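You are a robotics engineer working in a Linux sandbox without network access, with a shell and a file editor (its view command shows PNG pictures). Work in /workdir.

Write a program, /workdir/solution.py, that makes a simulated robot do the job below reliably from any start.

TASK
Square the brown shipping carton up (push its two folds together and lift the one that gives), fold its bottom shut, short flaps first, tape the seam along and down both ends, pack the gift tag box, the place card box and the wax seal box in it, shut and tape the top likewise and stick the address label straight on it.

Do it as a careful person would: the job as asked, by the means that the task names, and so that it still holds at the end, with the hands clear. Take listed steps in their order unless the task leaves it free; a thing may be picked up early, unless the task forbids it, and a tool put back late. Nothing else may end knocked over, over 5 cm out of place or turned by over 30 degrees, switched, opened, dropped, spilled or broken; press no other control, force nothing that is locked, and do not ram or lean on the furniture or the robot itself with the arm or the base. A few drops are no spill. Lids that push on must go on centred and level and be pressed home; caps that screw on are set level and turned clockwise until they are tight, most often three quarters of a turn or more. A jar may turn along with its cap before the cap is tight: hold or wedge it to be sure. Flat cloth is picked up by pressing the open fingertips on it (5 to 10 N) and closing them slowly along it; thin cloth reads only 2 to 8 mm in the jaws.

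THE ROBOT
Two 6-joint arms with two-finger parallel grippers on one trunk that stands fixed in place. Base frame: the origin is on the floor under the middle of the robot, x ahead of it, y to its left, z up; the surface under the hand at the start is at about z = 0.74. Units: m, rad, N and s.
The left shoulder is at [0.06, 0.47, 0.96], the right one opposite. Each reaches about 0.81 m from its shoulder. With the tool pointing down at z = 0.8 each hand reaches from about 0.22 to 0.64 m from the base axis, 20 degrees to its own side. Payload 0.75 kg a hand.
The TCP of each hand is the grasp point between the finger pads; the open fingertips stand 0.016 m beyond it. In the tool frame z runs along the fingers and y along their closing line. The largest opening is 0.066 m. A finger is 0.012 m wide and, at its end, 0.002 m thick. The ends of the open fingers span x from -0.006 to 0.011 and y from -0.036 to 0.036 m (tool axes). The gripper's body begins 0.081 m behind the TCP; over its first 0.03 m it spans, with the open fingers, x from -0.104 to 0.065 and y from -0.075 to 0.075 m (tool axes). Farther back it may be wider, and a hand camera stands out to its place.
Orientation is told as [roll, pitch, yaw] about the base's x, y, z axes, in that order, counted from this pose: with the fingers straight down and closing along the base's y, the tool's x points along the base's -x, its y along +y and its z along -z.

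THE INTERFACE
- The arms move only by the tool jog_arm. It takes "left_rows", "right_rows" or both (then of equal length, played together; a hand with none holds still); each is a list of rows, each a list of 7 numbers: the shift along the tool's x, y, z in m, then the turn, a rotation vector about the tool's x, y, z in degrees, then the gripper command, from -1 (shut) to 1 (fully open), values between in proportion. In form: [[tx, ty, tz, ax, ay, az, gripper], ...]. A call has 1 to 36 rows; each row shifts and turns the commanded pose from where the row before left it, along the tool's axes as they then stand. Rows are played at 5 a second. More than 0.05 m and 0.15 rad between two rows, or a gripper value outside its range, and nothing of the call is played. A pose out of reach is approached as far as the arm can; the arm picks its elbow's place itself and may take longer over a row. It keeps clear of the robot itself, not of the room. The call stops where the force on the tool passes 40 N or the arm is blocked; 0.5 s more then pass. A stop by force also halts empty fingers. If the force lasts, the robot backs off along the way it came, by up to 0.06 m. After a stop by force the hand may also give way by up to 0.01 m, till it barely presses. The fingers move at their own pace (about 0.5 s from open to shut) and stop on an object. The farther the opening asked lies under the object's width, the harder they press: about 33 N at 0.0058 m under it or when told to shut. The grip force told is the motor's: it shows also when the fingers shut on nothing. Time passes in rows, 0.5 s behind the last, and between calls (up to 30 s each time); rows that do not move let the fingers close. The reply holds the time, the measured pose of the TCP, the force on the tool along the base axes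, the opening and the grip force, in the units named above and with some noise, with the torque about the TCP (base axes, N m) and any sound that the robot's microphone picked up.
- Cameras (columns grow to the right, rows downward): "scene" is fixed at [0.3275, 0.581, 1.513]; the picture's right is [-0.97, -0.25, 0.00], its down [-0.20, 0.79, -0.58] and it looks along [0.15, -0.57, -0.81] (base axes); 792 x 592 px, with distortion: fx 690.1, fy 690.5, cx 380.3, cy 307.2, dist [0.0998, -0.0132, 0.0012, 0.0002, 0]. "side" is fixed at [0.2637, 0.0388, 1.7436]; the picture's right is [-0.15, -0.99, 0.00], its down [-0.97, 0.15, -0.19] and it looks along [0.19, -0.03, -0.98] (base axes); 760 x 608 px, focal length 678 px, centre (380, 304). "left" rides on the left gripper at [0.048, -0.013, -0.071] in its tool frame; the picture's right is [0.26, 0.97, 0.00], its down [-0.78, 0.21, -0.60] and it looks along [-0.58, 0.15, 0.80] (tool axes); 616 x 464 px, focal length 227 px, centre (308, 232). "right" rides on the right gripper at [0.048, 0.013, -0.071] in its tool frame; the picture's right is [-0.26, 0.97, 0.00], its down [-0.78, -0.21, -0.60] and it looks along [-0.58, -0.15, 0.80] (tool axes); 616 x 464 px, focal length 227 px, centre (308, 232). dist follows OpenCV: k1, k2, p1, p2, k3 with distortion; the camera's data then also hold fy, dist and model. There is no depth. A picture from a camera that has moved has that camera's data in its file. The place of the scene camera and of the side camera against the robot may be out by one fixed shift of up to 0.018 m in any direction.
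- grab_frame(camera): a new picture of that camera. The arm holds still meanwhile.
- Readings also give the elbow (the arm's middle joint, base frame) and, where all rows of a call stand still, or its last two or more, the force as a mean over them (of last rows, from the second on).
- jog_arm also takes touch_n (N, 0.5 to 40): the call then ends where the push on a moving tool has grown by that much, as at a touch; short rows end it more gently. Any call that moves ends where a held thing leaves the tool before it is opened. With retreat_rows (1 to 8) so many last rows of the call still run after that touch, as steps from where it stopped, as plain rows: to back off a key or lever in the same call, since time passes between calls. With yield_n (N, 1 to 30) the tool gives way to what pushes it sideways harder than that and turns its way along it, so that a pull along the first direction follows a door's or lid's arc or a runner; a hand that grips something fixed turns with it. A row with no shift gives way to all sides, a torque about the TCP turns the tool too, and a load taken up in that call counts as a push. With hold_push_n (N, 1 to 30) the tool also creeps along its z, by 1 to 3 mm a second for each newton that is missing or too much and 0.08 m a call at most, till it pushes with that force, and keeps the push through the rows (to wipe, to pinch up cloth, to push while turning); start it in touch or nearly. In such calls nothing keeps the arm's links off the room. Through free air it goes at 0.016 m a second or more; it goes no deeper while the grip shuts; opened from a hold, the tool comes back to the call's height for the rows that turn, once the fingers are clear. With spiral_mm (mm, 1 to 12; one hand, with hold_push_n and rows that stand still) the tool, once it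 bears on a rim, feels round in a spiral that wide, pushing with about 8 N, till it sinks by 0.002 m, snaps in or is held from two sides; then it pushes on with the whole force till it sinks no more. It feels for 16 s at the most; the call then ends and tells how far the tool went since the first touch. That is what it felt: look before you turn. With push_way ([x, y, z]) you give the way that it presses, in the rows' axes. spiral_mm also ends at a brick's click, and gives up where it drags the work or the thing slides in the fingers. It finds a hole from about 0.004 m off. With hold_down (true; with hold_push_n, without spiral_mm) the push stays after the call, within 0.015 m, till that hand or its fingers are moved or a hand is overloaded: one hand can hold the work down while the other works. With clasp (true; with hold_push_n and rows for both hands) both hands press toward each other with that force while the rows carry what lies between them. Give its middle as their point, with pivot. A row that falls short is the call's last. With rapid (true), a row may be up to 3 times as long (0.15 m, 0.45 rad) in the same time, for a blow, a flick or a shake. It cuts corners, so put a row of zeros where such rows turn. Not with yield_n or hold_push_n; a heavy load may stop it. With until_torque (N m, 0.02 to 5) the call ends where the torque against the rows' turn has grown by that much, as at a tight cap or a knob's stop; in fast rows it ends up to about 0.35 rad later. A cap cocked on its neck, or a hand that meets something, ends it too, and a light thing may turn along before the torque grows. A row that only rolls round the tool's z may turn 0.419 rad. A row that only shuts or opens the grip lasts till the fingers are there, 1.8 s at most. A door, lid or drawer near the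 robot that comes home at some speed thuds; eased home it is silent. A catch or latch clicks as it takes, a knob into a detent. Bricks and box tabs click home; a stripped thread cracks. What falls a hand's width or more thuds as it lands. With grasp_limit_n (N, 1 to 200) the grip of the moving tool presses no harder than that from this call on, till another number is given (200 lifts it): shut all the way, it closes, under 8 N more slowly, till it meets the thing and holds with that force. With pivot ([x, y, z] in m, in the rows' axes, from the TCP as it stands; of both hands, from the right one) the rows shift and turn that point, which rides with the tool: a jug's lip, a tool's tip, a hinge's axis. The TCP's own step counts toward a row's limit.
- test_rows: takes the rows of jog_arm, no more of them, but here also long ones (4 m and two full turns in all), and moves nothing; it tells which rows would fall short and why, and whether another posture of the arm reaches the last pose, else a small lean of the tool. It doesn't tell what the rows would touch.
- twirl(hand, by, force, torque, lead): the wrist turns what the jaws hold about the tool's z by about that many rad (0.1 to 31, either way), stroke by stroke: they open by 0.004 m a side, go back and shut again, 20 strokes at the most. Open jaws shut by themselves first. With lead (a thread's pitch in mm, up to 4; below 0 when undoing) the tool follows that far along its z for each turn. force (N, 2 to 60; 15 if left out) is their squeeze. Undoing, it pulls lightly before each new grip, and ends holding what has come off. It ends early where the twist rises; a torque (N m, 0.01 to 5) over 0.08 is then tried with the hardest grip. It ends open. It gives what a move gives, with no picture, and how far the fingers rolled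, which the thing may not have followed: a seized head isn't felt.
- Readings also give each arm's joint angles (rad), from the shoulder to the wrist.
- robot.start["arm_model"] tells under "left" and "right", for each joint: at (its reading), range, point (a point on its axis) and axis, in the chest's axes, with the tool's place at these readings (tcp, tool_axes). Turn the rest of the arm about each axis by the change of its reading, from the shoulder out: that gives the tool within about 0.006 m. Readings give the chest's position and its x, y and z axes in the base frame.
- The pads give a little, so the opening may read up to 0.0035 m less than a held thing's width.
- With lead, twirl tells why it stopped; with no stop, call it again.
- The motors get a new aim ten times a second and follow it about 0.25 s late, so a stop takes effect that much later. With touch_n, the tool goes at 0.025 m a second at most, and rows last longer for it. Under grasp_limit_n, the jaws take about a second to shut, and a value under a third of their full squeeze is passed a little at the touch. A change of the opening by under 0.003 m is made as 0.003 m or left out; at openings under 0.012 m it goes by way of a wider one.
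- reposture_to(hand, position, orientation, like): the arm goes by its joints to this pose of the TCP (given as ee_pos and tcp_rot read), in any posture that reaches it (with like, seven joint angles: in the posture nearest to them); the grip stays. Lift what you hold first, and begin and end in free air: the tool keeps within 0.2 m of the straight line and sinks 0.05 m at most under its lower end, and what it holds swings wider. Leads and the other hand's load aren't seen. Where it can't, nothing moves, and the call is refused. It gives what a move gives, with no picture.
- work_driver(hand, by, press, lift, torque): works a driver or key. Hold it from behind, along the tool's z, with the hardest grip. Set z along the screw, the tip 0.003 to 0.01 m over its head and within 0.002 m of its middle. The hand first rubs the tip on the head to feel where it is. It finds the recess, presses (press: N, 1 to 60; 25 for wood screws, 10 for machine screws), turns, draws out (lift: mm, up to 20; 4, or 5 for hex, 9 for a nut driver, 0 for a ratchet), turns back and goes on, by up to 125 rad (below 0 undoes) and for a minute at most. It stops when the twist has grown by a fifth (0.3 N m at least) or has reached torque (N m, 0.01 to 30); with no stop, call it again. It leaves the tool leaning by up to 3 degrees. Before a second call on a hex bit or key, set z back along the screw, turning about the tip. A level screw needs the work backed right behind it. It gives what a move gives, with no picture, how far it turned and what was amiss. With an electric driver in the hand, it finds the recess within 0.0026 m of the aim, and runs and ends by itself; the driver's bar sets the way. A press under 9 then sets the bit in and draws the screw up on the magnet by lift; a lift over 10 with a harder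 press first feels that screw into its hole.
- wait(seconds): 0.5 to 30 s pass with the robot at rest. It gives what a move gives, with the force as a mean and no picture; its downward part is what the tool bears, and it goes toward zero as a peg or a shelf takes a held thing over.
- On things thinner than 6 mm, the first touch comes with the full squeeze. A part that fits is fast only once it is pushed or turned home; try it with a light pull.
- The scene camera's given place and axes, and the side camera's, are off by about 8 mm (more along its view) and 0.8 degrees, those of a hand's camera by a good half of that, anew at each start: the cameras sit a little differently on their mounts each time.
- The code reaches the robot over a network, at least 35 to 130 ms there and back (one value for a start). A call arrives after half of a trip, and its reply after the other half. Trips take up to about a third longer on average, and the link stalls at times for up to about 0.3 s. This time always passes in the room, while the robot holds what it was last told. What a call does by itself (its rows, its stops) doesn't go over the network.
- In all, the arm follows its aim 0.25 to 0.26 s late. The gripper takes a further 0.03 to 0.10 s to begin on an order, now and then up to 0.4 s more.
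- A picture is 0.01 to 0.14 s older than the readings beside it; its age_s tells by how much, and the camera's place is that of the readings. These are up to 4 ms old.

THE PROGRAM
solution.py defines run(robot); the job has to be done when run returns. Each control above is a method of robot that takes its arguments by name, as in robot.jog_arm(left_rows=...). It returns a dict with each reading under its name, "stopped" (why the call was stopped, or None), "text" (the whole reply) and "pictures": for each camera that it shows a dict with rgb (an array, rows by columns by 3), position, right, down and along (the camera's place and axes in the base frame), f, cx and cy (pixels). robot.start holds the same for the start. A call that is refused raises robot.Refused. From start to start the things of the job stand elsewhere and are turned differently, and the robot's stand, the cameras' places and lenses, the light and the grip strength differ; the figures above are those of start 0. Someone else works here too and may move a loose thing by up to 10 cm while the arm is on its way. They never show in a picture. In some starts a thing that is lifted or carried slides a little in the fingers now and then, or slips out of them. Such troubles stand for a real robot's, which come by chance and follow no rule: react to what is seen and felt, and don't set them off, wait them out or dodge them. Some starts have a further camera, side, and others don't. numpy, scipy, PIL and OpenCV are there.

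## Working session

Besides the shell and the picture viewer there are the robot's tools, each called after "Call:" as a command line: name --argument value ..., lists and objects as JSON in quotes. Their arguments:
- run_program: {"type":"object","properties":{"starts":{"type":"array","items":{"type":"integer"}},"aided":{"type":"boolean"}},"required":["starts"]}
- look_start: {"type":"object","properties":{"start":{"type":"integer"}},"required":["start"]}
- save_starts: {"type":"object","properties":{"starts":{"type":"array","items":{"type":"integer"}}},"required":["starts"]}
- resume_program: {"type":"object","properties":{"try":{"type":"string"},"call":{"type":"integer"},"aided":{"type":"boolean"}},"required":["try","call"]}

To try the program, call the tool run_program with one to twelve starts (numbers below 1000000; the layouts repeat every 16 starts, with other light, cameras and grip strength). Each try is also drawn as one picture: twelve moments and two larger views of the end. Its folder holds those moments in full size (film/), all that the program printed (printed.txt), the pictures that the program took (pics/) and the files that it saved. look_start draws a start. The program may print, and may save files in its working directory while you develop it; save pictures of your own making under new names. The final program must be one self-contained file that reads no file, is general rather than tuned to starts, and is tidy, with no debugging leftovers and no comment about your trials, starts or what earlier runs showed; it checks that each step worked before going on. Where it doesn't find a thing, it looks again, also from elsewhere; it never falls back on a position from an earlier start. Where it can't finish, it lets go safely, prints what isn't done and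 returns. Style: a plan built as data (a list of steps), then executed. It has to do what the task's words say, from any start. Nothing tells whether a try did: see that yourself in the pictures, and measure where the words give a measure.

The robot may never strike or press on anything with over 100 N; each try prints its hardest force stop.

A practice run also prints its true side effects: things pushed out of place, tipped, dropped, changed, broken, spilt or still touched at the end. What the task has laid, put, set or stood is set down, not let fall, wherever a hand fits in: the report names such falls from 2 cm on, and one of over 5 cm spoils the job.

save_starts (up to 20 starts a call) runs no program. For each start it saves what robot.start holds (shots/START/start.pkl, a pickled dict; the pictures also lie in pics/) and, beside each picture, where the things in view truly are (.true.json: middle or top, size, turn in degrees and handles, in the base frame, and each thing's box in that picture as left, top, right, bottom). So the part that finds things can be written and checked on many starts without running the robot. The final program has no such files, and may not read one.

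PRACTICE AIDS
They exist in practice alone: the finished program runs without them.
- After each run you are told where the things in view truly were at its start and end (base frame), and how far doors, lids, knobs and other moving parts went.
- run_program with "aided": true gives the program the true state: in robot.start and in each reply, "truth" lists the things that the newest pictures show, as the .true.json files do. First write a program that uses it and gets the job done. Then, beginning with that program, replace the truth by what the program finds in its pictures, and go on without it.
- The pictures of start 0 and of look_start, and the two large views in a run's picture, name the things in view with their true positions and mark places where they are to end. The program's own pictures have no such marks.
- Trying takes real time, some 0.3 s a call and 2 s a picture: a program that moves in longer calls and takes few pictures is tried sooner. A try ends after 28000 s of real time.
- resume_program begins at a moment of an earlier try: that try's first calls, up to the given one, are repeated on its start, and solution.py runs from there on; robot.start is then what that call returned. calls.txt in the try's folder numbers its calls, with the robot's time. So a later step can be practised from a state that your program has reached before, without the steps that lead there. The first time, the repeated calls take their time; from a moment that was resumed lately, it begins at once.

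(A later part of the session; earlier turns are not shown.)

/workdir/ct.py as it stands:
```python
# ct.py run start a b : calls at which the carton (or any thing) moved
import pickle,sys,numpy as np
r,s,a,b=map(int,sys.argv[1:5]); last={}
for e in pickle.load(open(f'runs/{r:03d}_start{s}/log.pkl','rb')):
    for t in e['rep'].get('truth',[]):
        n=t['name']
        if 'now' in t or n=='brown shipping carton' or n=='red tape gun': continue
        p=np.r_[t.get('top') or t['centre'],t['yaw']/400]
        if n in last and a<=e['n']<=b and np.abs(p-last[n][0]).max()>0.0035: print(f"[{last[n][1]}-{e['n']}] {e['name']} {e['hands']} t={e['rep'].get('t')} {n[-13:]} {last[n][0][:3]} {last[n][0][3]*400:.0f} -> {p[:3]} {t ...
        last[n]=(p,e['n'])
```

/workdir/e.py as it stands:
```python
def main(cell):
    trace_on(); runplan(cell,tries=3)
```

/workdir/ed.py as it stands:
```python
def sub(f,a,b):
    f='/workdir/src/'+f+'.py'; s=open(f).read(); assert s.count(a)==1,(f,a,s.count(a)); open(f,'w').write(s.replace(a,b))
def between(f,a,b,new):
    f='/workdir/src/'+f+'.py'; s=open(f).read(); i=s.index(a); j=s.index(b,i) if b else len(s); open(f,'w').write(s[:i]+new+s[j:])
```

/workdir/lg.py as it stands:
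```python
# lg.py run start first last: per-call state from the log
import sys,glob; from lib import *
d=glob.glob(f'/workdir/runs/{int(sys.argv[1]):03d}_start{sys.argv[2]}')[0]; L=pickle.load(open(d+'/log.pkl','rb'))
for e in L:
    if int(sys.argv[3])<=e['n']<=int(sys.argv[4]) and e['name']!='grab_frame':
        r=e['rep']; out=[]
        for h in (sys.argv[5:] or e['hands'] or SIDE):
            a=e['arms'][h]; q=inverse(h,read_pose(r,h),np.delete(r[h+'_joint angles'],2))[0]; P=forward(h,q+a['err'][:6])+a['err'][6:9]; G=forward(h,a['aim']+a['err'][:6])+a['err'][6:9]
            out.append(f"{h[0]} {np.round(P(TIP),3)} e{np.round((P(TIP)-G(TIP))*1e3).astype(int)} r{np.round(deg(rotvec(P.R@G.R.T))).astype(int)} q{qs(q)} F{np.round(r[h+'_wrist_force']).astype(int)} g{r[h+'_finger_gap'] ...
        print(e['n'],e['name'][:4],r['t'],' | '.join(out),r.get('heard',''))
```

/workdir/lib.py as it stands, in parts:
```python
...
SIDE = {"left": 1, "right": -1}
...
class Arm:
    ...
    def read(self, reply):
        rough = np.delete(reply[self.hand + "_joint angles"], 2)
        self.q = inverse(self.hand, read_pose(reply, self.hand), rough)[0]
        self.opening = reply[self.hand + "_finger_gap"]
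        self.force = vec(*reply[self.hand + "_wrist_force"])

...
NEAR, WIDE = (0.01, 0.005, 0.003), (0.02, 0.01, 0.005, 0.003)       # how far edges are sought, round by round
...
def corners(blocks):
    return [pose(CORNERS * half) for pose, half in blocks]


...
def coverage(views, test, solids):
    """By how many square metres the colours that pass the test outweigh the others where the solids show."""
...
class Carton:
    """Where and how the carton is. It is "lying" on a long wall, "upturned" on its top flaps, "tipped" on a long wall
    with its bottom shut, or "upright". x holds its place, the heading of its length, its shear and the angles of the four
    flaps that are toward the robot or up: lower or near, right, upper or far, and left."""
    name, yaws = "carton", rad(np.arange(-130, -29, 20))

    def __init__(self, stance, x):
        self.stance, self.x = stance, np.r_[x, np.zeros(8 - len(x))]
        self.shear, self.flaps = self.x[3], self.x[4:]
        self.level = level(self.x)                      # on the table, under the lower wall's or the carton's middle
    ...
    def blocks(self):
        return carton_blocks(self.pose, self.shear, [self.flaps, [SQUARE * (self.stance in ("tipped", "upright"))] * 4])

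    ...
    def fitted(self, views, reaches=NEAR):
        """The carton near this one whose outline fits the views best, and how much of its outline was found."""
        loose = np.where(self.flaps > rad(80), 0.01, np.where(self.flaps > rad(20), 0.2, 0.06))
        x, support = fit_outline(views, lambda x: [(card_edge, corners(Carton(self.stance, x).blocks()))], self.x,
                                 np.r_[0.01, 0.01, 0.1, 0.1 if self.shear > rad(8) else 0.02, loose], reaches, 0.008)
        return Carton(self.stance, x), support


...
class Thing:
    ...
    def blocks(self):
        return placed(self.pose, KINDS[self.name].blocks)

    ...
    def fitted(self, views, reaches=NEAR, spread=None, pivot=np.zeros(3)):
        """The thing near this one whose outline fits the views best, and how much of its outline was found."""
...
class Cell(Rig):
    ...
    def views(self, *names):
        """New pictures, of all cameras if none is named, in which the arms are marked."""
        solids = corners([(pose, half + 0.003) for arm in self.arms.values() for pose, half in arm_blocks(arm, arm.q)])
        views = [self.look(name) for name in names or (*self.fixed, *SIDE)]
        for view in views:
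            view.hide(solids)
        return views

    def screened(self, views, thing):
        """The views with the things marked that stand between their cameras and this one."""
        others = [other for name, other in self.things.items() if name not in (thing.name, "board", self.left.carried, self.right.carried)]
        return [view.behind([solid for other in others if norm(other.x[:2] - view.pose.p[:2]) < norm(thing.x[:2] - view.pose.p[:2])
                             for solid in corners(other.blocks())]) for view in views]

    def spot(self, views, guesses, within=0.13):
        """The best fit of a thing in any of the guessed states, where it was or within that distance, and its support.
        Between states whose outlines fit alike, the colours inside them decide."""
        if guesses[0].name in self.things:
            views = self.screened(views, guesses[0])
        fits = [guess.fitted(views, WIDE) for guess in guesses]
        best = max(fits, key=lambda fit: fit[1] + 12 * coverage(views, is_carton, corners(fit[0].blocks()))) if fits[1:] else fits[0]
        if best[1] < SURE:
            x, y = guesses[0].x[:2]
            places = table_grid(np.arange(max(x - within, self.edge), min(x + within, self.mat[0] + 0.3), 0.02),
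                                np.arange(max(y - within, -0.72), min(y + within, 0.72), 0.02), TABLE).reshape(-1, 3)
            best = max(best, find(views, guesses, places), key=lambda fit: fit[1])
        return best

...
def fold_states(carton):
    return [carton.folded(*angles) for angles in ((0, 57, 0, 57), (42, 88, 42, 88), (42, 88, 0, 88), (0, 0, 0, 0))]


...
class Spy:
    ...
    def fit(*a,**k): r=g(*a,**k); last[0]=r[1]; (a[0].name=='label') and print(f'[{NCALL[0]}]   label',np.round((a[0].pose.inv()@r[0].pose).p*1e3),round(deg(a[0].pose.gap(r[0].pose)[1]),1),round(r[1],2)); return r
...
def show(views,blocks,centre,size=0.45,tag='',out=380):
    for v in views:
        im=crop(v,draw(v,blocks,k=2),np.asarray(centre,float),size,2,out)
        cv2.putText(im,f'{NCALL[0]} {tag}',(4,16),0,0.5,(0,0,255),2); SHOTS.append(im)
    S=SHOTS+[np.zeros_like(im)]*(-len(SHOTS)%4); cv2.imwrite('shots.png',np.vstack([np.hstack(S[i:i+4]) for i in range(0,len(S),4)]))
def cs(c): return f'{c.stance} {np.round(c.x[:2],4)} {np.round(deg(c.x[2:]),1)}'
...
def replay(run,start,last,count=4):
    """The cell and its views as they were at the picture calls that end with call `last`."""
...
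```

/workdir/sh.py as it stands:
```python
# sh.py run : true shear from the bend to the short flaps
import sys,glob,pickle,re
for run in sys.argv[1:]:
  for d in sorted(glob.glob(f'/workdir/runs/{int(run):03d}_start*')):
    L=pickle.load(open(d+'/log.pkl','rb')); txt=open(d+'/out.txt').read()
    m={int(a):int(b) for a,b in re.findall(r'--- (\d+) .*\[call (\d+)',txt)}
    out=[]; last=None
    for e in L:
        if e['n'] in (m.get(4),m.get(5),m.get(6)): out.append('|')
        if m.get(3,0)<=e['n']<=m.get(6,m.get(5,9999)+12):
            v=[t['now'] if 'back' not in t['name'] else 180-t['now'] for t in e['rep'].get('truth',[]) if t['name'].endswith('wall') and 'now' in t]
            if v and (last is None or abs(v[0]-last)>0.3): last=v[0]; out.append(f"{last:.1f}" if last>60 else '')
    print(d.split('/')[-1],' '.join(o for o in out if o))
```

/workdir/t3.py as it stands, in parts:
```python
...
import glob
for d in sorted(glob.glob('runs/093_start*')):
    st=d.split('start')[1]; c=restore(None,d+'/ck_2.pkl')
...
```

```bash
cd /workdir; ./mk e.py; cat > t.py <<'E'
from lib import *
for call in (367,372):
    cell=replay(93,38,call); views=cell.views(); c=cell.carton
    V=cell.screened(views,c)
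    for g in fold_states(c):
        f,s=g.fitted(V,WIDE); cov=coverage(V,is_carton,corners(f.blocks()))
        print(call,cs(g),'->',cs(f),round(s,3),round(cov,4),round(s+12*cov,3))
    if call==367:
        show(views,fold_states(c)[0].fitted(V,WIDE)[0].blocks(),c.top,0.4); show(views,[],c.top,0.4)
E
python3 t.py
```

```text
367 upright [ 0.3466 -0.102 ] [-54.7  89.7   0.   57.    0.   57. ] -> upright [ 0.347  -0.1033] [-54.1  90.2   0.9  50.4   0.6  51.3] 0.795 0.1008 2.004
367 upright [ 0.3466 -0.102 ] [-54.7  89.7  42.   88.   42.   88. ] -> upright [ 0.3471 -0.1035] [-54.   90.2  40.2  88.   39.2  88. ] 0.676 0.092 1.78
367 upright [ 0.3466 -0.102 ] [-54.7  89.7  42.   88.    0.   88. ] -> upright [ 0.347  -0.1034] [-54.   90.3  40.5  88.    0.8  88. ] 0.706 0.0981 1.883
367 upright [ 0.3466 -0.102 ] [-54.7  89.7   0.    0.    0.    0. ] -> upright [ 0.3469 -0.1033] [-54.1  90.1   0.9   6.6   0.7   7.3] 0.807 0.1003 2.011
372 upright [ 0.3469 -0.1033] [-54.1  90.1   0.   57.    0.   57. ] -> upright [ 0.3469 -0.1034] [-54.1  90.1   1.   50.2   0.5  51.2] 0.782 0.0989 1.969
372 upright [ 0.3469 -0.1033] [-54.1  90.1  42.   88.   42.   88. ] -> upright [ 0.347  -0.1035] [-54.   90.2  40.3  88.   39.   88. ] 0.66 0.0902 1.742
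372 upright [ 0.3469 -0.1033] [-54.1  90.1  42.   88.    0.   88. ] -> upright [ 0.347  -0.1034] [-54.   90.3  40.6  88.    0.7  88. ] 0.699 0.0962 1.853
372 upright [ 0.3469 -0.1033] [-54.1  90.1   0.    0.    0.    0. ] -> upright [ 0.3468 -0.1034] [-54.1  90.1   1.    6.5   0.5   7.2] 0.802 0.0984 1.982
```

View /workdir/shots.png

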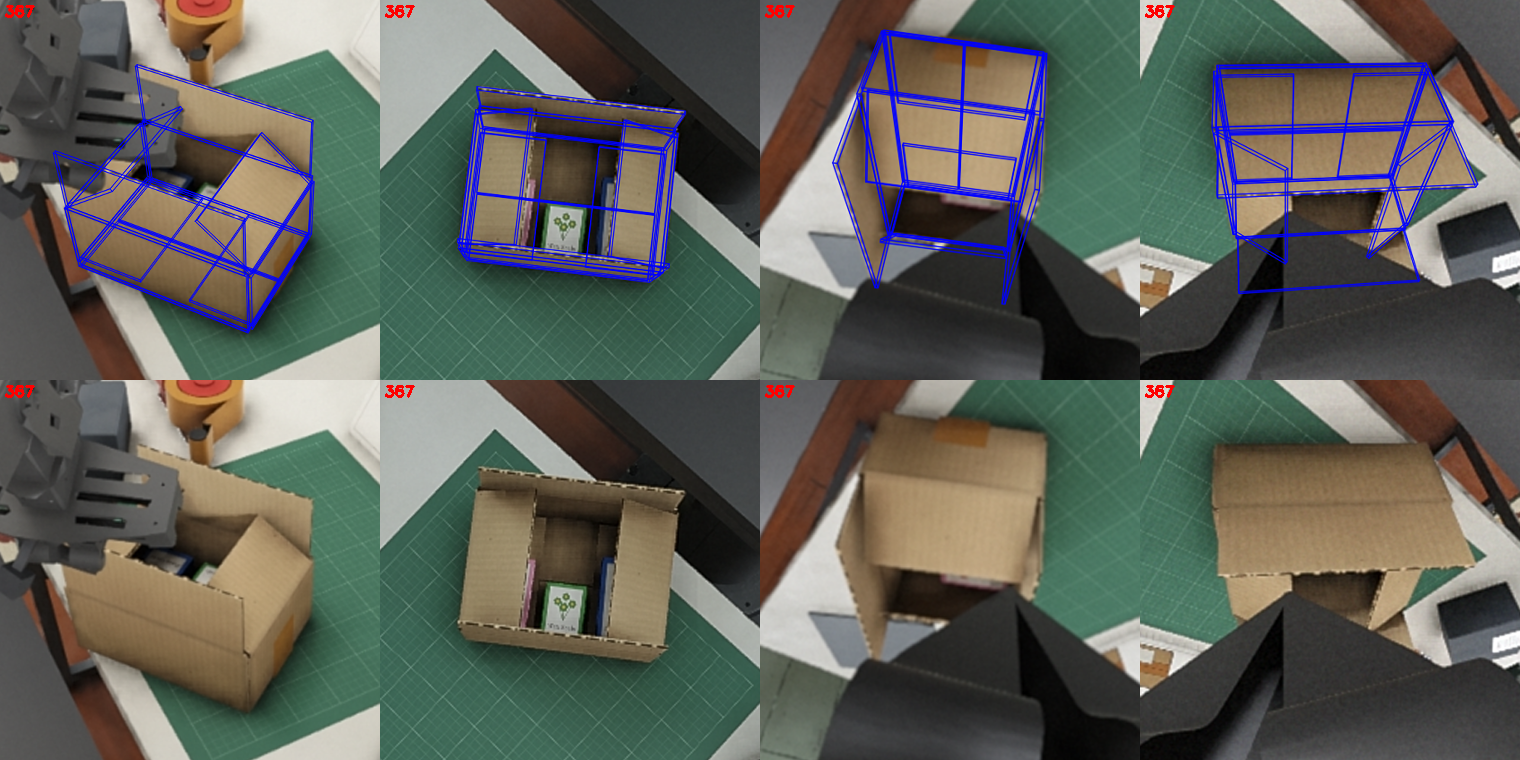

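```bash
cd /workdir; cat > t.py <<'E'
from lib import *
import glob,re
from multiprocessing import Pool
def job(a):
    run,st,call=a
    try:
        cell=replay(run,st,call); 
        if 'NO SIDE' in open(f'runs/{run:03d}_start{st}/out.txt').read(): cell.fixed.pop('side',None)
        views=cell.views(); c=cell.carton; V=cell.screened(views,c); out=[]
        for g in fold_states(c):
            f,s=g.fitted(V,WIDE); cov=coverage(V,is_carton,corners(f.blocks())); out.append((s,12*cov))
        out=np.array(out); tr={k:v['now'] for k,v in TRUTH.items() if 'now' in v and ('bottom' if c.stance=='upturned' else 'top') in k}
        return f"{run} {st} {call} {c.stance} {len(views)} ds {np.round(out[:,0]-out[0,0],2)} tot {np.round(out.sum(1)-out[0].sum(),3)} truth {[round(v) for k,v in sorted(tr.items())]}"
    except Exception as e: return f'{a} {e!r}'
J=[]
for d in sorted(glob.glob('runs/093_start*')+glob.glob('runs/086_start*')):
    txt=open(d+'/out.txt').read(); run,st=map(int,re.findall(r'\d+',d))
    J+=[(run,st,int(c)) for c in re.findall(r'--- (?:6|14|7|15) .*\[call (\d+)',txt)]+[(run,st,int(c)) for c in re.findall(r'\[(\d+)\] TROUBLE the (?:short|long) flaps',txt)]
with Pool(2) as p:
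    for r in p.imap(job,J): print(r,flush=True)
E
OMP_NUM_THREADS=1 timeout 550 python3 t.py
```

```text
86 100 132 upturned 3 ds [ 0.   -0.29 -0.08 -0.05] tot [ 0.    -0.326 -0.077 -0.099] truth [-1, 0, 56, 57]
86 100 167 upturned 3 ds [0.   0.21 0.   0.01] tot [ 0.     0.253  0.008 -0.022] truth [44, 44, 86, 86]
86 101 124 upturned 3 ds [ 0.   -0.22 -0.07 -0.07] tot [ 0.    -0.311 -0.094 -0.145] truth [0, 0, 57, 56]
86 101 159 upturned 3 ds [ 0.    0.24  0.08 -0.03] tot [ 0.     0.344  0.118 -0.083] truth [42, 42, 87, 87]
86 101 434 upright 3 ds [ 0.   -0.24 -0.04 -0.09] tot [ 0.    -0.284 -0.046 -0.163] truth [1, -1, 56, 55]
86 101 470 upright 3 ds [ 0.    0.15  0.01 -0.02] tot [ 0.     0.244  0.016 -0.041] truth [42, 41, 86, 86]
86 102 108 upturned 3 ds [ 0.   -0.2  -0.09 -0.1 ] tot [ 0.    -0.337 -0.149 -0.189] truth [-1, 0, 56, 56]
86 102 143 upturned 3 ds [0.   0.24 0.09 0.  ] tot [ 0.     0.392  0.157 -0.087] truth [43, 43, 86, 86]
86 103 108 upturned 3 ds [ 0.   -0.28 -0.22 -0.16] tot [ 0.    -0.361 -0.29  -0.315] truth [-1, 0, 56, 56]
86 103 143 upturned 3 ds [ 0.    0.3   0.16 -0.03] tot [ 0.     0.41   0.236 -0.125] truth [43, 43, 88, 88]
86 104 136 upturned 3 ds [ 0.   -0.17 -0.07 -0.04] tot [ 0.    -0.219 -0.084 -0.092] truth [1, 0, 57, 54]
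86 104 172 upturned 3 ds [ 0.    0.24  0.07 -0.04] tot [ 0.     0.339  0.085 -0.079] truth [42, 42, 86, 86]
86 106 119 upturned 3 ds [ 0.   -0.16 -0.03 -0.04] tot [ 0.    -0.262 -0.039 -0.108] truth [-1, 0, 56, 57]
86 106 154 upturned 3 ds [ 0.    0.16  0.06 -0.03] tot [ 0.     0.24   0.079 -0.069] truth [42, 42, 86, 86]
86 106 424 upright 3 ds [ 0.   -0.14 -0.03 -0.04] tot [ 0.    -0.207 -0.03  -0.095] truth [1, -1, 54, 58]
86 106 460 upright 3 ds [ 0.    0.1   0.03 -0.05] tot [ 0.     0.182  0.049 -0.084] truth [42, 41, 86, 86]
86 108 108 upturned 3 ds [ 0.   -0.25 -0.2  -0.1 ] tot [ 0.    -0.304 -0.231 -0.212] truth [0, -1, 58, 58]
86 108 143 upturned 3 ds [0.   0.2  0.06 0.  ] tot [ 0.     0.236  0.072 -0.06 ] truth [43, 44, 87, 87]
86 109 161 upturned 3 ds [ 0.   -0.21 -0.03 -0.06] tot [ 0.    -0.239 -0.048 -0.193] truth [-1, 0, 56, 57]
86 109 196 upturned 3 ds [ 0.    0.2   0.   -0.03] tot [ 0.     0.255  0.016 -0.121] truth [43, 43, 86, 86]
86 96 108 upturned 3 ds [ 0.   -0.15 -0.16 -0.11] tot [ 0.    -0.227 -0.215 -0.268] truth [1, 0, 56, 57]
86 96 143 upturned 3 ds [0.   0.26 0.12 0.05] tot [ 0.     0.36   0.177 -0.017] truth [43, 45, 89, 88]
86 97 133 upturned 3 ds [ 0.   -0.28 -0.03 -0.06] tot [ 0.    -0.353 -0.034 -0.117] truth [0, 0, 58, 56]
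86 97 169 upturned 3 ds [0.   0.25 0.03 0.02] tot [ 0.     0.323  0.044 -0.025] truth [42, 43, 86, 86]
86 97 391 upright 3 ds [ 0.   -0.17  0.   -0.04] tot [ 0.    -0.249  0.009 -0.077] truth [1, -1, 58, 57]
86 97 427 upright 3 ds [ 0.    0.13  0.   -0.  ] tot [ 0.     0.198  0.01  -0.044] truth [43, 42, 86, 86]
86 98 128 upturned 3 ds [ 0.   -0.26 -0.14 -0.09] tot [ 0.    -0.314 -0.155 -0.217] truth [0, 0, 58, 57]
86 98 164 upturned 3 ds [0.   0.26 0.09 0.02] tot [ 0.     0.374  0.126 -0.037] truth [43, 43, 86, 86]
86 98 353 upright 3 ds [ 0.   -0.17 -0.02 -0.04] tot [ 0.    -0.226 -0.029 -0.137] truth [1, -1, 55, 58]
86 98 389 upright 3 ds [0.   0.16 0.04 0.02] tot [ 0.     0.263  0.07  -0.025] truth [42, 42, 86, 86]
86 99 118 upturned 3 ds [ 0.   -0.28 -0.25 -0.06] tot [ 0.    -0.352 -0.298 -0.16 ] truth [-1, 0, 55, 56]
86 99 153 upturned 3 ds [0.   0.26 0.16 0.05] tot [ 0.     0.364  0.214 -0.02 ] truth [43, 42, 86, 86]
93 100 143 upturned 4 ds [ 0.   -0.33 -0.16 -0.14] tot [ 0.    -0.469 -0.227 -0.323] truth [-1, 0, 55, 57]
93 100 180 upturned 4 ds [ 0.    0.31  0.08 -0.03] tot [ 0.     0.482  0.152 -0.181] truth [43, 43, 86, 86]
93 100 391 upright 4 ds [ 0.   -0.17 -0.02 -0.04] tot [ 0.    -0.281 -0.027 -0.133] truth [1, -2, 58, 55]
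93 100 426 upright 4 ds [0.   0.21 0.06 0.02] tot [ 0.     0.289  0.083 -0.067] truth [44, 42, 88, 88]
93 101 121 upturned 4 ds [ 0.   -0.22 -0.09 -0.13] tot [ 0.    -0.428 -0.193 -0.33 ] truth [-1, 0, 56, 56]
93 101 158 upturned 4 ds [ 0.    0.22  0.09 -0.12] tot [ 0.     0.431  0.199 -0.357] truth [44, 43, 88, 88]
93 101 465 upright 4 ds [ 0.   -0.22 -0.01 -0.05] tot [ 0.    -0.312 -0.011 -0.154] truth [1, -1, 56, 56]
93 101 499 upright 4 ds [ 0.    0.14  0.01 -0.01] tot [ 0.     0.296  0.022 -0.048] truth [43, 41, 87, 87]
93 103 108 upturned 3 ds [ 0.   -0.26 -0.21 -0.18] tot [ 0.    -0.355 -0.284 -0.329] truth [-1, 0, 56, 57]
93 103 143 upturned 3 ds [ 0.    0.26  0.16 -0.02] tot [ 0.     0.366  0.239 -0.117] truth [43, 42, 88, 88]
93 104 199 upturned 3 ds [ 0.   -0.28 -0.13 -0.11] tot [ 0.    -0.33  -0.142 -0.171] truth [0, 0, 57, 54]
93 104 231 upturned 3 ds [ 0.    0.22  0.05 -0.02] tot [ 0.     0.338  0.079 -0.064] truth [42, 42, 86, 86]
93 106 133 upturned 4 ds [ 0.   -0.21 -0.07 -0.09] tot [ 0.    -0.426 -0.12  -0.279] truth [-1, 0, 55, 57]
93 106 170 upturned 4 ds [ 0.    0.26  0.1  -0.05] tot [ 0.     0.487  0.172 -0.178] truth [43, 43, 86, 86]
93 107 132 upturned 3 ds [ 0.   -0.33 -0.13 -0.19] tot [ 0.    -0.415 -0.149 -0.296] truth [0, 0, 58, 55]
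93 107 165 upturned 3 ds [ 0.    0.2   0.09 -0.02] tot [ 0.     0.273  0.11  -0.087] truth [43, 45, 88, 88]
93 107 370 upright 3 ds [ 0.   -0.26 -0.04 -0.01] tot [ 0.    -0.299 -0.043 -0.079] truth [0, -1, 56, 57]
93 107 409 upright 3 ds [0.   0.28 0.08 0.  ] tot [ 0.     0.349  0.093 -0.04 ] truth [43, 44, 88, 89]
93 109 161 upturned 3 ds [ 0.   -0.27 -0.08 -0.17] tot [ 0.    -0.299 -0.094 -0.3  ] truth [0, 0, 56, 57]
93 109 196 upturned 3 ds [ 0.    0.22  0.02 -0.04] tot [ 0.     0.269  0.036 -0.134] truth [43, 44, 86, 86]
93 109 455 upright 3 ds [ 0.   -0.21  0.01 -0.08] tot [ 0.    -0.253  0.013 -0.138] truth [1, -1, 57, 56]
93 109 491 upright 3 ds [ 0.    0.22  0.   -0.01] tot [ 0.     0.263  0.014 -0.062] truth [43, 43, 86, 86]
93 110 123 upturned 3 ds [ 0.   -0.24 -0.19 -0.07] tot [ 0.    -0.315 -0.251 -0.17 ] truth [-1, 0, 56, 57]
93 110 158 upturned 3 ds [0.   0.22 0.14 0.02] tot [ 0.     0.308  0.204 -0.032] truth [43, 43, 86, 86]
93 38 126 upturned 4 ds [ 0.   -0.2  -0.13 -0.15] tot [ 0.    -0.411 -0.202 -0.332] truth [-1, 0, 56, 57]
93 38 163 upturned 4 ds [ 0.    0.14  0.03 -0.05] tot [ 0.     0.301  0.059 -0.294] truth [42, 44, 87, 87]
93 38 387 upright 4 ds [ 0.   -0.13 -0.09  0.  ] tot [ 0.    -0.239 -0.121 -0.002] truth [1, -1, 56, 57]
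93 38 425 upright 4 ds [ 0.    0.04 -0.01 -0.05] tot [ 0.     0.13   0.    -0.064] truth [42, 41, 86, 86]
93 38 367 upright 4 ds [ 0.   -0.12 -0.09  0.01] tot [ 0.    -0.224 -0.121  0.006] truth [1, -1, 54, 57]
93 96 121 upturned 4 ds [ 0.   -0.04 -0.04 -0.05] tot [ 0.    -0.045 -0.069 -0.121] truth [-1, -1, 1, 1]
93 96 159 upturned 4 ds [ 0.   -0.05 -0.03 -0.04] tot [ 0.    -0.09  -0.171 -0.151] truth [-1, -1, 1, 1]
93 97 182 upturned 4 ds [ 0.   -0.23 -0.07 -0.12] tot [ 0.    -0.356 -0.119 -0.315] truth [1, 0, 57, 54]
93 97 217 upturned 4 ds [ 0.    0.28  0.06 -0.05] tot [ 0.     0.444  0.114 -0.273] truth [41, 44, 86, 86]
93 97 492 upright 4 ds [ 0.   -0.2  -0.01 -0.06] tot [ 0.    -0.309 -0.007 -0.156] truth [1, -1, 58, 56]
93 97 526 upright 4 ds [0.   0.23 0.03 0.01] tot [ 0.     0.342  0.042 -0.065] truth [42, 42, 86, 86]
93 99 149 upturned 4 ds [ 0.   -0.33 -0.24 -0.14] tot [ 0.    -0.54  -0.375 -0.379] truth [-1, 0, 56, 56]
93 99 186 upturned 4 ds [ 0.    0.19  0.11 -0.03] tot [ 0.     0.371  0.207 -0.252] truth [43, 43, 86, 86]
```

```bash
cd /workdir; cat > t_ed.py <<'E'
from ed import *
sub('f_cell','''        Between states whose outlines fit alike, the colours inside them decide."""''','''        Between states whose outlines fit alike, the colours inside them decide; the first guess is the likeliest."""''')
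sub('f_cell','''        best = max(fits, key=lambda fit: fit[1] + 12 * coverage(views, is_carton, corners(fit[0].blocks()))) if fits[1:] else fits[0]
''','''        best = fits[0]
        if fits[1:]:
            best = max(fits, key=lambda fit: fit[1] + 12 * coverage(views, is_carton, corners(fit[0].blocks())) + 0.04 * (fit is fits[0]))
''')
E
python3 t_ed.py; python3 sh.py 93 86; sed -n 1,45p runs/093_start96/out.txt | cut -c1-170
```

```text
093_start100 135.0 91.5 | 91.1 90.0 | 89.2 |
093_start101 135.0 91.6 | 91.2 88.7 | |
093_start103 135.0 91.6 | 91.2 89.0 88.6 | |
093_start104 135.0 91.4 | 89.3 | 88.6 87.8 |
093_start106 135.0 91.5 | 91.0 88.9 88.6 | 89.2 |
093_start107 135.0 91.4 | 91.0 88.9 88.4 | |
093_start109 135.0 91.4 | 91.0 90.6 | 90.1 |
093_start110 135.0 91.4 | 91.1 89.4 | 89.1 |
093_start38 135.0 91.5 | 91.1 89.4 | 88.7 |
093_start96 133.8 134.3 90.1 | 85.5 |
093_start97 135.0 91.5 | 90.8 94.2 90.1 | 89.1 87.6 |
093_start99 135.0 91.6 | 91.2 89.7 | 89.3 |
086_start100 135.0 91.5 | 89.1 | |
086_start101 135.0 91.4 | 90.4 88.2 | |
086_start102 135.0 91.4 | 91.1 89.9 | 89.6 |
086_start103 134.9 91.5 | 91.1 89.1 | 88.3 |
086_start104 134.5 135.0 91.4 | 88.8 | 88.3 |
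086_start106 134.7 135.0 91.4 | 91.1 88.7 88.3 | 88.7 |
086_start108 135.0 91.6 | 91.2 89.5 89.1 | 89.7 |
086_start109 135.0 91.4 | 91.1 90.0 | 89.3 |
086_start96 134.5 134.9 91.2 | 90.4 88.2 | |
086_start97 134.7 135.0 91.5 | 90.8 89.2 | 88.4 |
086_start98 135.0 91.5 | 91.1 90.7 | 90.2 89.6 |
086_start99 135.0 91.6 | 89.0 | 88.3 |
--- 0 set the cameras and the arms against the mat [call 0 t=0.0]
--- 1 find the things [call 26 t=29.2]
[31]   spot tape gun [0.5871 0.4114 0.7696] -88.2 s=0.65 d=[ 63. 307.]
[31]   spot label feeder [0.4271 0.3894 0.7412] -89.6 s=0.69 d=[-97. 285.]
[31]   spot gift tag box [ 0.4807 -0.3503  0.763 ] -106.6 s=0.96 d=[ -43. -454.]
[31]   spot place card box [ 0.5319 -0.214   0.7616] -106.4 s=0.95 d=[   8. -318.]
[31]   spot wax seal box [ 0.5834 -0.3044  0.7649] 73.3 s=0.82 d=[  59. -408.]
[31]   spot lying [0.4457 0.1117] [-68.8   2.   -1.6  -2.    1.2   0.9] s=0.75 d=[-78.   8.]
--- 2 lift the flat carton's fold [call 31 t=31.6]
[31]   best_site [0.483 0.122] -100 gain 4.5
[38]   spot lying [0.4455 0.1122] [-68.6   1.9  -0.8  -2.    1.2  -0.3] s=0.74 d=[-0.  0.]
[46]   spot lying [0.4883 0.1177] [-100.5    2.     0.5   -1.7    0.7   -3.2] s=0.78 d=[ 5. -4.]
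[53]   spot lying [0.4882 0.1185] [-100.6    2.4   -0.8   -1.7    0.3   -2.8] s=0.81 d=[-0.  1.]
[63]   spot lying [0.4948 0.1196] [-100.2   30.1   -0.5   -2.4    0.7    1. ] s=0.72 d=[7. 1.]
[72]   spot lying [0.4979 0.1254] [-98.   40.4  -0.2  -0.2   1.2  -1.6] s=0.86 d=[3. 6.]
--- 3 square the carton up [call 72 t=84.7]
[79]   spot lying [0.4976 0.1251] [-98.1  41.   -0.3   0.8  -0.   -0.2] s=0.79 d=[-0. -0.]
[89]   spot lying [0.4978 0.1284] [-97.2  90.4   0.5   0.1   0.3  -0.7] s=0.83 d=[0. 3.]
--- 4 stand it with its bottom up [call 89 t=115.5]
[89]   best_site [0.399 0.066] -70 gain 445.7
[96]   spot lying [0.4978 0.1284] [-97.2  90.4  -0.2   0.3   1.   -1.2] s=0.78 d=[0. 0.]
[106]   spot upturned [0.3983 0.0732] [-69.5  85.2  -0.6   0.1   3.    0.9] s=0.76 d=[-1.  7.]
--- 5 fold the bottom's short flaps [call 106 t=139.0]
[113]   spot upturned [0.3983 0.0729] [-69.6  85.2  -0.5   0.3   2.7   0.9] s=0.72 d=[-0. -0.]
[121]   spot upturned [0.3603 0.0951] [-31.9  59.2  -1.3   1.    0.1   1.3] s=0.71 d=[-38.  22.]
[121] TROUBLE the short flaps have not stayed folded @fold_short_flaps:1856
[126]   spot upturned [0.3602 0.0953] [-31.9  59.   -1.4   0.9   0.3   1.4] s=0.74 d=[-0.  0.]
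[126]   best_site [0.385 0.052] -70 gain 203.0
[133]   spot upturned [0.3604 0.0953] [-31.8  58.5  -1.9   1.7   0.3   0.4] s=0.61 d=[ 0. -0.]
[144]   spot upturned [0.4003 0.0553] [-67.7  86.1  -1.1   0.6  -1.2   0.8] s=0.71 d=[15.  3.]
[151]   spot upturned [0.4005 0.0553] [-67.7  86.1  -1.3   0.4  -1.    0.8] s=0.69 d=[0. 0.]
[159]   spot upturned [0.358 0.077] [-31.3  58.7  -1.5   1.1   0.3   1.4] s=0.71 d=[-42.  22.]
[159] TROUBLE the short flaps have not stayed folded @fold_short_flaps:1856
[164]   spot upturned [0.3581 0.077 ] [-31.3  58.6  -1.5   1.1   0.3   1.4] s=0.69 d=[ 0. -0.]
[164]   best_site [0.385 0.052] -70 gain 195.5
[171]   spot upturned [0.3581 0.0775] [-31.3  58.   -2.2   1.6   0.5   0.7] s=0.56 d=[0. 1.]
[182]   spot upturned [0.4111 0.0576] [-58.7  77.5  -2.    0.9   0.4   1.3] s=0.72 d=[26.  6.]
[189]   spot upturned [0.4112 0.0573] [-58.7  77.8  -2.    1.1   0.4   0.8] s=0.68 d=[ 0. -0.]
[198]   spot upturned [0.4056 0.0646] [-112.1   84.2    0.7   62.1  -10.7   56.3] s=0.17 d=[-6.  7.]
[203]   spot upturned [0.4073 0.0727] [-112.7   86.3    1.    54.8  -10.8   57. ] s=0.17 d=[-4. 15.]
[208]   spot upturned [0.4076 0.0499] [-116.2   81.6    0.9    1.3   -2.7   -2.3] s=0.22 d=[-4. -7.]
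[213]   spot upturned [0.3968 0.0532] [-59.9  76.3   3.9  52.9  -1.3  65.3] s=0.16 d=[-14.  -4.]
[213] TROUBLE the carton is not to be seen @locate:1227<fold_short_flaps:1855
```

```bash
cd /workdir; for s in 104 109; do sed -n 1,32p runs/093_start$s/out.txt | grep -v "spot.*box\|spot tape\|spot label" | cut -c1-150; done; python3 lg.py 93 104 44 62 | cut -c1-230;  python3 ct.py 93 104 44 110
```

```text
NO SIDE
--- 0 set the cameras and the arms against the mat [call 0 t=0.0]
--- 1 find the things [call 25 t=29.7]
[37]   spot lying [ 0.4095 -0.0464] [-83.    0.9  -0.3  -6.7  -0.3   1.9] s=0.64 d=[-43.  26.]
--- 2 lift the flat carton's fold [call 37 t=39.8]
[37]   best_site [ 0.453 -0.06 ] -100 gain 68.0
[43]   spot lying [ 0.41   -0.0433] [-82.2   2.3   0.   -6.7   1.3  -0.6] s=0.66 d=[1. 3.]
[50]   spot lying [ 0.4545 -0.0648] [-101.5    2.     0.2   -8.    -0.4    1.9] s=0.79 d=[ 1. -5.]
[56]   spot lying [ 0.4555 -0.0615] [-101.4    1.8   -1.2   -8.5    1.5    0.7] s=0.84 d=[1. 3.]
[65]   spot lying [ 0.4665 -0.0557] [-100.7    2.6   -0.5  -10.7   -0.2    0.8] s=0.68 d=[11.  6.]
[71]   spot lying [ 0.4649 -0.0594] [-100.7    3.     2.3   -6.9   -1.9    0.7] s=0.80 d=[9. 2.]
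[71] TROUBLE the carton is still flat @lift_fold:1527
[75]   spot lying [ 0.4643 -0.0595] [-100.6    3.1    3.6   -5.5   -3.2    0.7] s=0.85 d=[-1. -0.]
[75]   best_site [ 0.453 -0.06 ] -100 gain 0.2
[81]   spot lying [ 0.4667 -0.0559] [-100.5    2.    -1.    -6.6   -0.6    0.4] s=0.82 d=[2. 4.]
[90]   spot lying [ 0.4785 -0.0481] [-99.    1.8  -0.7  -9.5  -2.1   0.3] s=0.70 d=[12.  8.]
[96]   spot lying [ 0.4765 -0.0518] [-99.    3.1   2.8  -4.8  -2.7   0.4] s=0.85 d=[10.  4.]
[96] TROUBLE the carton is still flat @lift_fold:1527
[100]   spot lying [ 0.4757 -0.0516] [-98.9   3.2   4.1  -3.9  -3.3   0.4] s=0.87 d=[-1.  0.]
[100]   best_site [ 0.453 -0.06 ] -100 gain 1.1
[106]   spot lying [ 0.4781 -0.0509] [-99.1   2.6  -0.4  -3.9  -3.   -1.4] s=0.63 d=[2. 1.]
[113]   spot lying [ 0.4502 -0.0582] [-99.6   2.6   2.7  -4.1  -3.4   0.4] s=0.88 d=[-3.  2.]
[119]   spot lying [ 0.4519 -0.0547] [-99.4   1.8  -1.1  -5.5  -0.2   0.3] s=0.83 d=[2. 3.]
[128]   spot lying [ 0.46   -0.0535] [-99.4  29.7  -0.4  -3.   -0.2   1.4] s=0.70 d=[8. 1.]
[136]   spot lying [ 0.4632 -0.0505] [-97.6  41.7  -0.9  -0.5   1.3   1.4] s=0.87 d=[3. 3.]
NO SIDE
--- 0 set the cameras and the arms against the mat [call 0 t=0.0]
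--- 1 find the things [call 25 t=29.9]
[33]   spot lying [0.4109 0.0386] [-90.6   1.1   1.6   0.    1.7   0. ] s=0.23 d=[-121.   31.]
[37]   spot lying [0.4836 0.0413] [-88.    2.1   2.    0.    0.1   1. ] s=0.83 d=[-48.  33.]
--- 2 lift the flat carton's fold [call 37 t=41.9]
[37]   best_site [0.533 0.038] -90 gain 0.9
[43]   spot lying [0.4832 0.0406] [-88.1   2.1   2.1   1.4   2.6   1. ] s=0.78 d=[-0. -1.]
[52]   spot lying [0.4921 0.0456] [-88.1   2.2   0.2   3.6   0.6   1. ] s=0.83 d=[9. 5.]
[58]   spot lying [0.4921 0.0458] [-87.7   1.7   2.6  -1.9  -0.9   3.3] s=0.79 d=[9. 5.]
[58] TROUBLE the carton is still flat @lift_fold:1527
[62]   spot lying [0.4921 0.0461] [-87.8   1.7   2.4  -4.4  -1.5   4.4] s=0.78 d=[-0.  0.]
[62]   best_site [0.533 0.038] -90 gain 1.1
[68]   spot lying [0.4924 0.0456] [-88.2   1.9   1.8  -7.3  -0.6   4.7] s=0.81 d=[ 0. -1.]
[75]   spot lying [0.5383 0.0379] [-90.2   2.1   1.   -3.6  -1.1   4.4] s=0.79 d=[ 5. -0.]
[81]   spot lying [0.538  0.0378] [-90.1   2.2   2.   -6.2   1.2   4.3] s=0.78 d=[-0. -0.]
[90]   spot lying [0.5419 0.0408] [-89.9  29.7   1.6  -4.8   1.1   4.2] s=0.66 d=[4. 3.]
[98]   spot lying [0.5444 0.046 ] [-87.9  41.2   0.6   0.8   1.5   4.2] s=0.83 d=[2. 5.]
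--- 3 square the carton up [call 98 t=118.7]
[98]   best_site [0.547 0.024] -90 gain 1.0
[106]   spot lying [0.5437 0.0459] [-88.4  42.4   1.7   0.8   0.1   1.7] s=0.78 d=[-1. -0.]
[118]   spot lying [0.5566 0.0228] [-90.2  39.1   0.7   0.8  -0.4   4.2] s=0.82 d=[10. -1.]
[124]   spot lying [0.5559 0.0214] [-90.4  40.3   0.1   0.2  -1.5   0.7] s=0.68 d=[-1. -1.]
[133]   spot lying [0.5563 0.0266] [-89.4  90.9   2.1  -2.2  -1.5   0.5] s=0.87 d=[0. 5.]
--- 4 stand it with its bottom up [call 133 t=171.2]
[133]   best_site [0.407 0.066] -70 gain 646.9
44 jog_ 53.6 l [ 0.373 -0.009  0.75 ] e[-2 -1  3] r[0 0 0] q[57 50 70 -3 45 -1] F[-7 11 18] g50.0 | r [ 0.413 -0.253  0.753] e[4 2 6] r[ 0 -1  1] q[ 29  27 114   6  24  -3] F[-10  -7  22] g49.7 
45 jog_ 56.6 l [ 0.431 -0.017  0.751] e[ 1 -2  4] r[0 0 0] q[ 51  60  50   3  56 -27] F[-13  11  11] g50.7 | r [ 0.389 -0.262  0.753] e[2 0 6] r[ 1 -1 -1] q[ 32  25 120  -7  22  30] F[2 0 8] g49.8 
46 jog_ 60.1 l [ 0.432 -0.014  0.823] e[ 2  1 -4] r[1 0 0] q[ 51  54  46   2  66 -26] F[ 2 -4 -6] g50.0 | r [ 0.389 -0.259  0.829] e[2 2 2] r[0 0 0] q[ 32  14 117  -3  36  25] F[ 2  2 -6] g50.0 
47 jog_ 65.9 l [0.307 0.14  1.047] e[ 2 -1 -3] r[0 0 0] q[54 -5 99 -4 60 -1] F[ 7 -7  3] g50.0 | r [ 0.28  -0.24   1.055] e[0 1 5] r[0 0 0] q[ 43 -23 114   5  64  -1] F[ 2  2 -4] g50.0 
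51 jog_ 69.7 l [ 0.319 -0.065  0.841] e[-2 -2 -1] r[0 0 0] q[ 78  45  71 -52  52   0] F[-3 11  2] g0.0 | r [ 0.371 -0.32   0.839] e[ 0  1 -2] r[0 0 0] q[ 16   9 123  24  43 -75] F[0 0 4] g0.0 
52 jog_ 70.7 l [ 0.319 -0.063  0.761] e[-3  0 -1] r[0 0 0] q[ 78  54  71 -57  47   9] F[-2 10  4] g0.0 | r [ 0.371 -0.319  0.76 ] e[-1  2 -1] r[0 0 0] q[ 16  21 125  33  29 -85] F[2 0 3] g0.0 
53 jog_ 71.5 l [ 0.323 -0.063  0.761] e[ 2  0 -1] r[0 0 0] q[ 77  54  71 -57  47   9] F[-2 10  3] g0.0 | r [ 0.373 -0.322  0.762] e[1 0 1] r[0 0 0] q[ 16  20 125  33  29 -85] F[ 6  2 -6] g0.0 
57 jog_ 73.3 l [ 0.324 -0.058  0.74 ] e[ 2  2 -2] r[0 0 0] q[ 77  56  71 -59  46  11] F[-4 14  9] g0.0 | r [ 0.375 -0.319  0.741] e[ 1 -1  0] r[0 0 0] q[ 16  24 125  36  26 -88] F[-4 -1  4] g0.0 
58 jog_ 74.1 l [ 0.324 -0.06   0.742] e[ 1  0 -2] r[0 0 0] q[ 77  56  71 -59  46  11] F[ 0 -2 -4] g0.0 | r [ 0.376 -0.318  0.746] e[3 0 3] r[0 0 0] q[ 16  23 125  35  27 -87] F[ 1  2 -7] g0.0 
59 jog_ 74.8 l [ 0.324 -0.061  0.742] e[ 1  0 -3] r[0 0 0] q[ 77  56  71 -59  46  10] F[ 1 -4 -7] g0.0 
60 jog_ 75.6 l [ 0.324 -0.058  0.745] e[1 2 0] r[0 0 0] q[ 77  55  72 -59  46  11] F[  3 -13  -8] g0.0 
61 jog_ 77.4 l [ 0.341 -0.062  0.743] e[2 2 0] r[0 0 0] q[ 75  57  69 -58  45   8] F[-4 10 10] g0.0 
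62 jog_ 81.4 r [ 0.378 -0.282  0.811] e[-1  5  3] r[1 0 1] q[   9   17  129   70   39 -123] F[ 8  1 -6] g0.0 
[44-45] jog_arm ['left', 'right'] t=56.6 carton inside [ 0.382 -0.049  0.818] -81 -> [ 0.427 -0.053  0.819] -100.0
[60-61] jog_arm ['left'] t=77.4 carton inside [ 0.428 -0.054  0.818] -101 -> [ 0.436 -0.055  0.819] -103.0
[61-62] jog_arm ['right'] t=81.4 carton inside [ 0.436 -0.055  0.819] -103 -> [ 0.44  -0.049  0.819] -101.0
[85-86] jog_arm ['left'] t=105.8 carton inside [ 0.44  -0.049  0.819] -101 -> [ 0.447 -0.049  0.819] -102.0
[86-87] jog_arm ['right'] t=109.6 carton inside [ 0.447 -0.049  0.819] -102 -> [ 0.451 -0.042  0.819] -99.0
[107-108] jog_arm ['left', 'right'] t=134.9 carton inside [ 0.452 -0.044  0.82 ] -99 -> [ 0.429 -0.049  0.818] -99.0
[108-109] jog_arm ['left', 'right'] t=138.2 carton inside [ 0.429 -0.049  0.818] -99 -> [ 0.425 -0.049  0.818] -99.0
```

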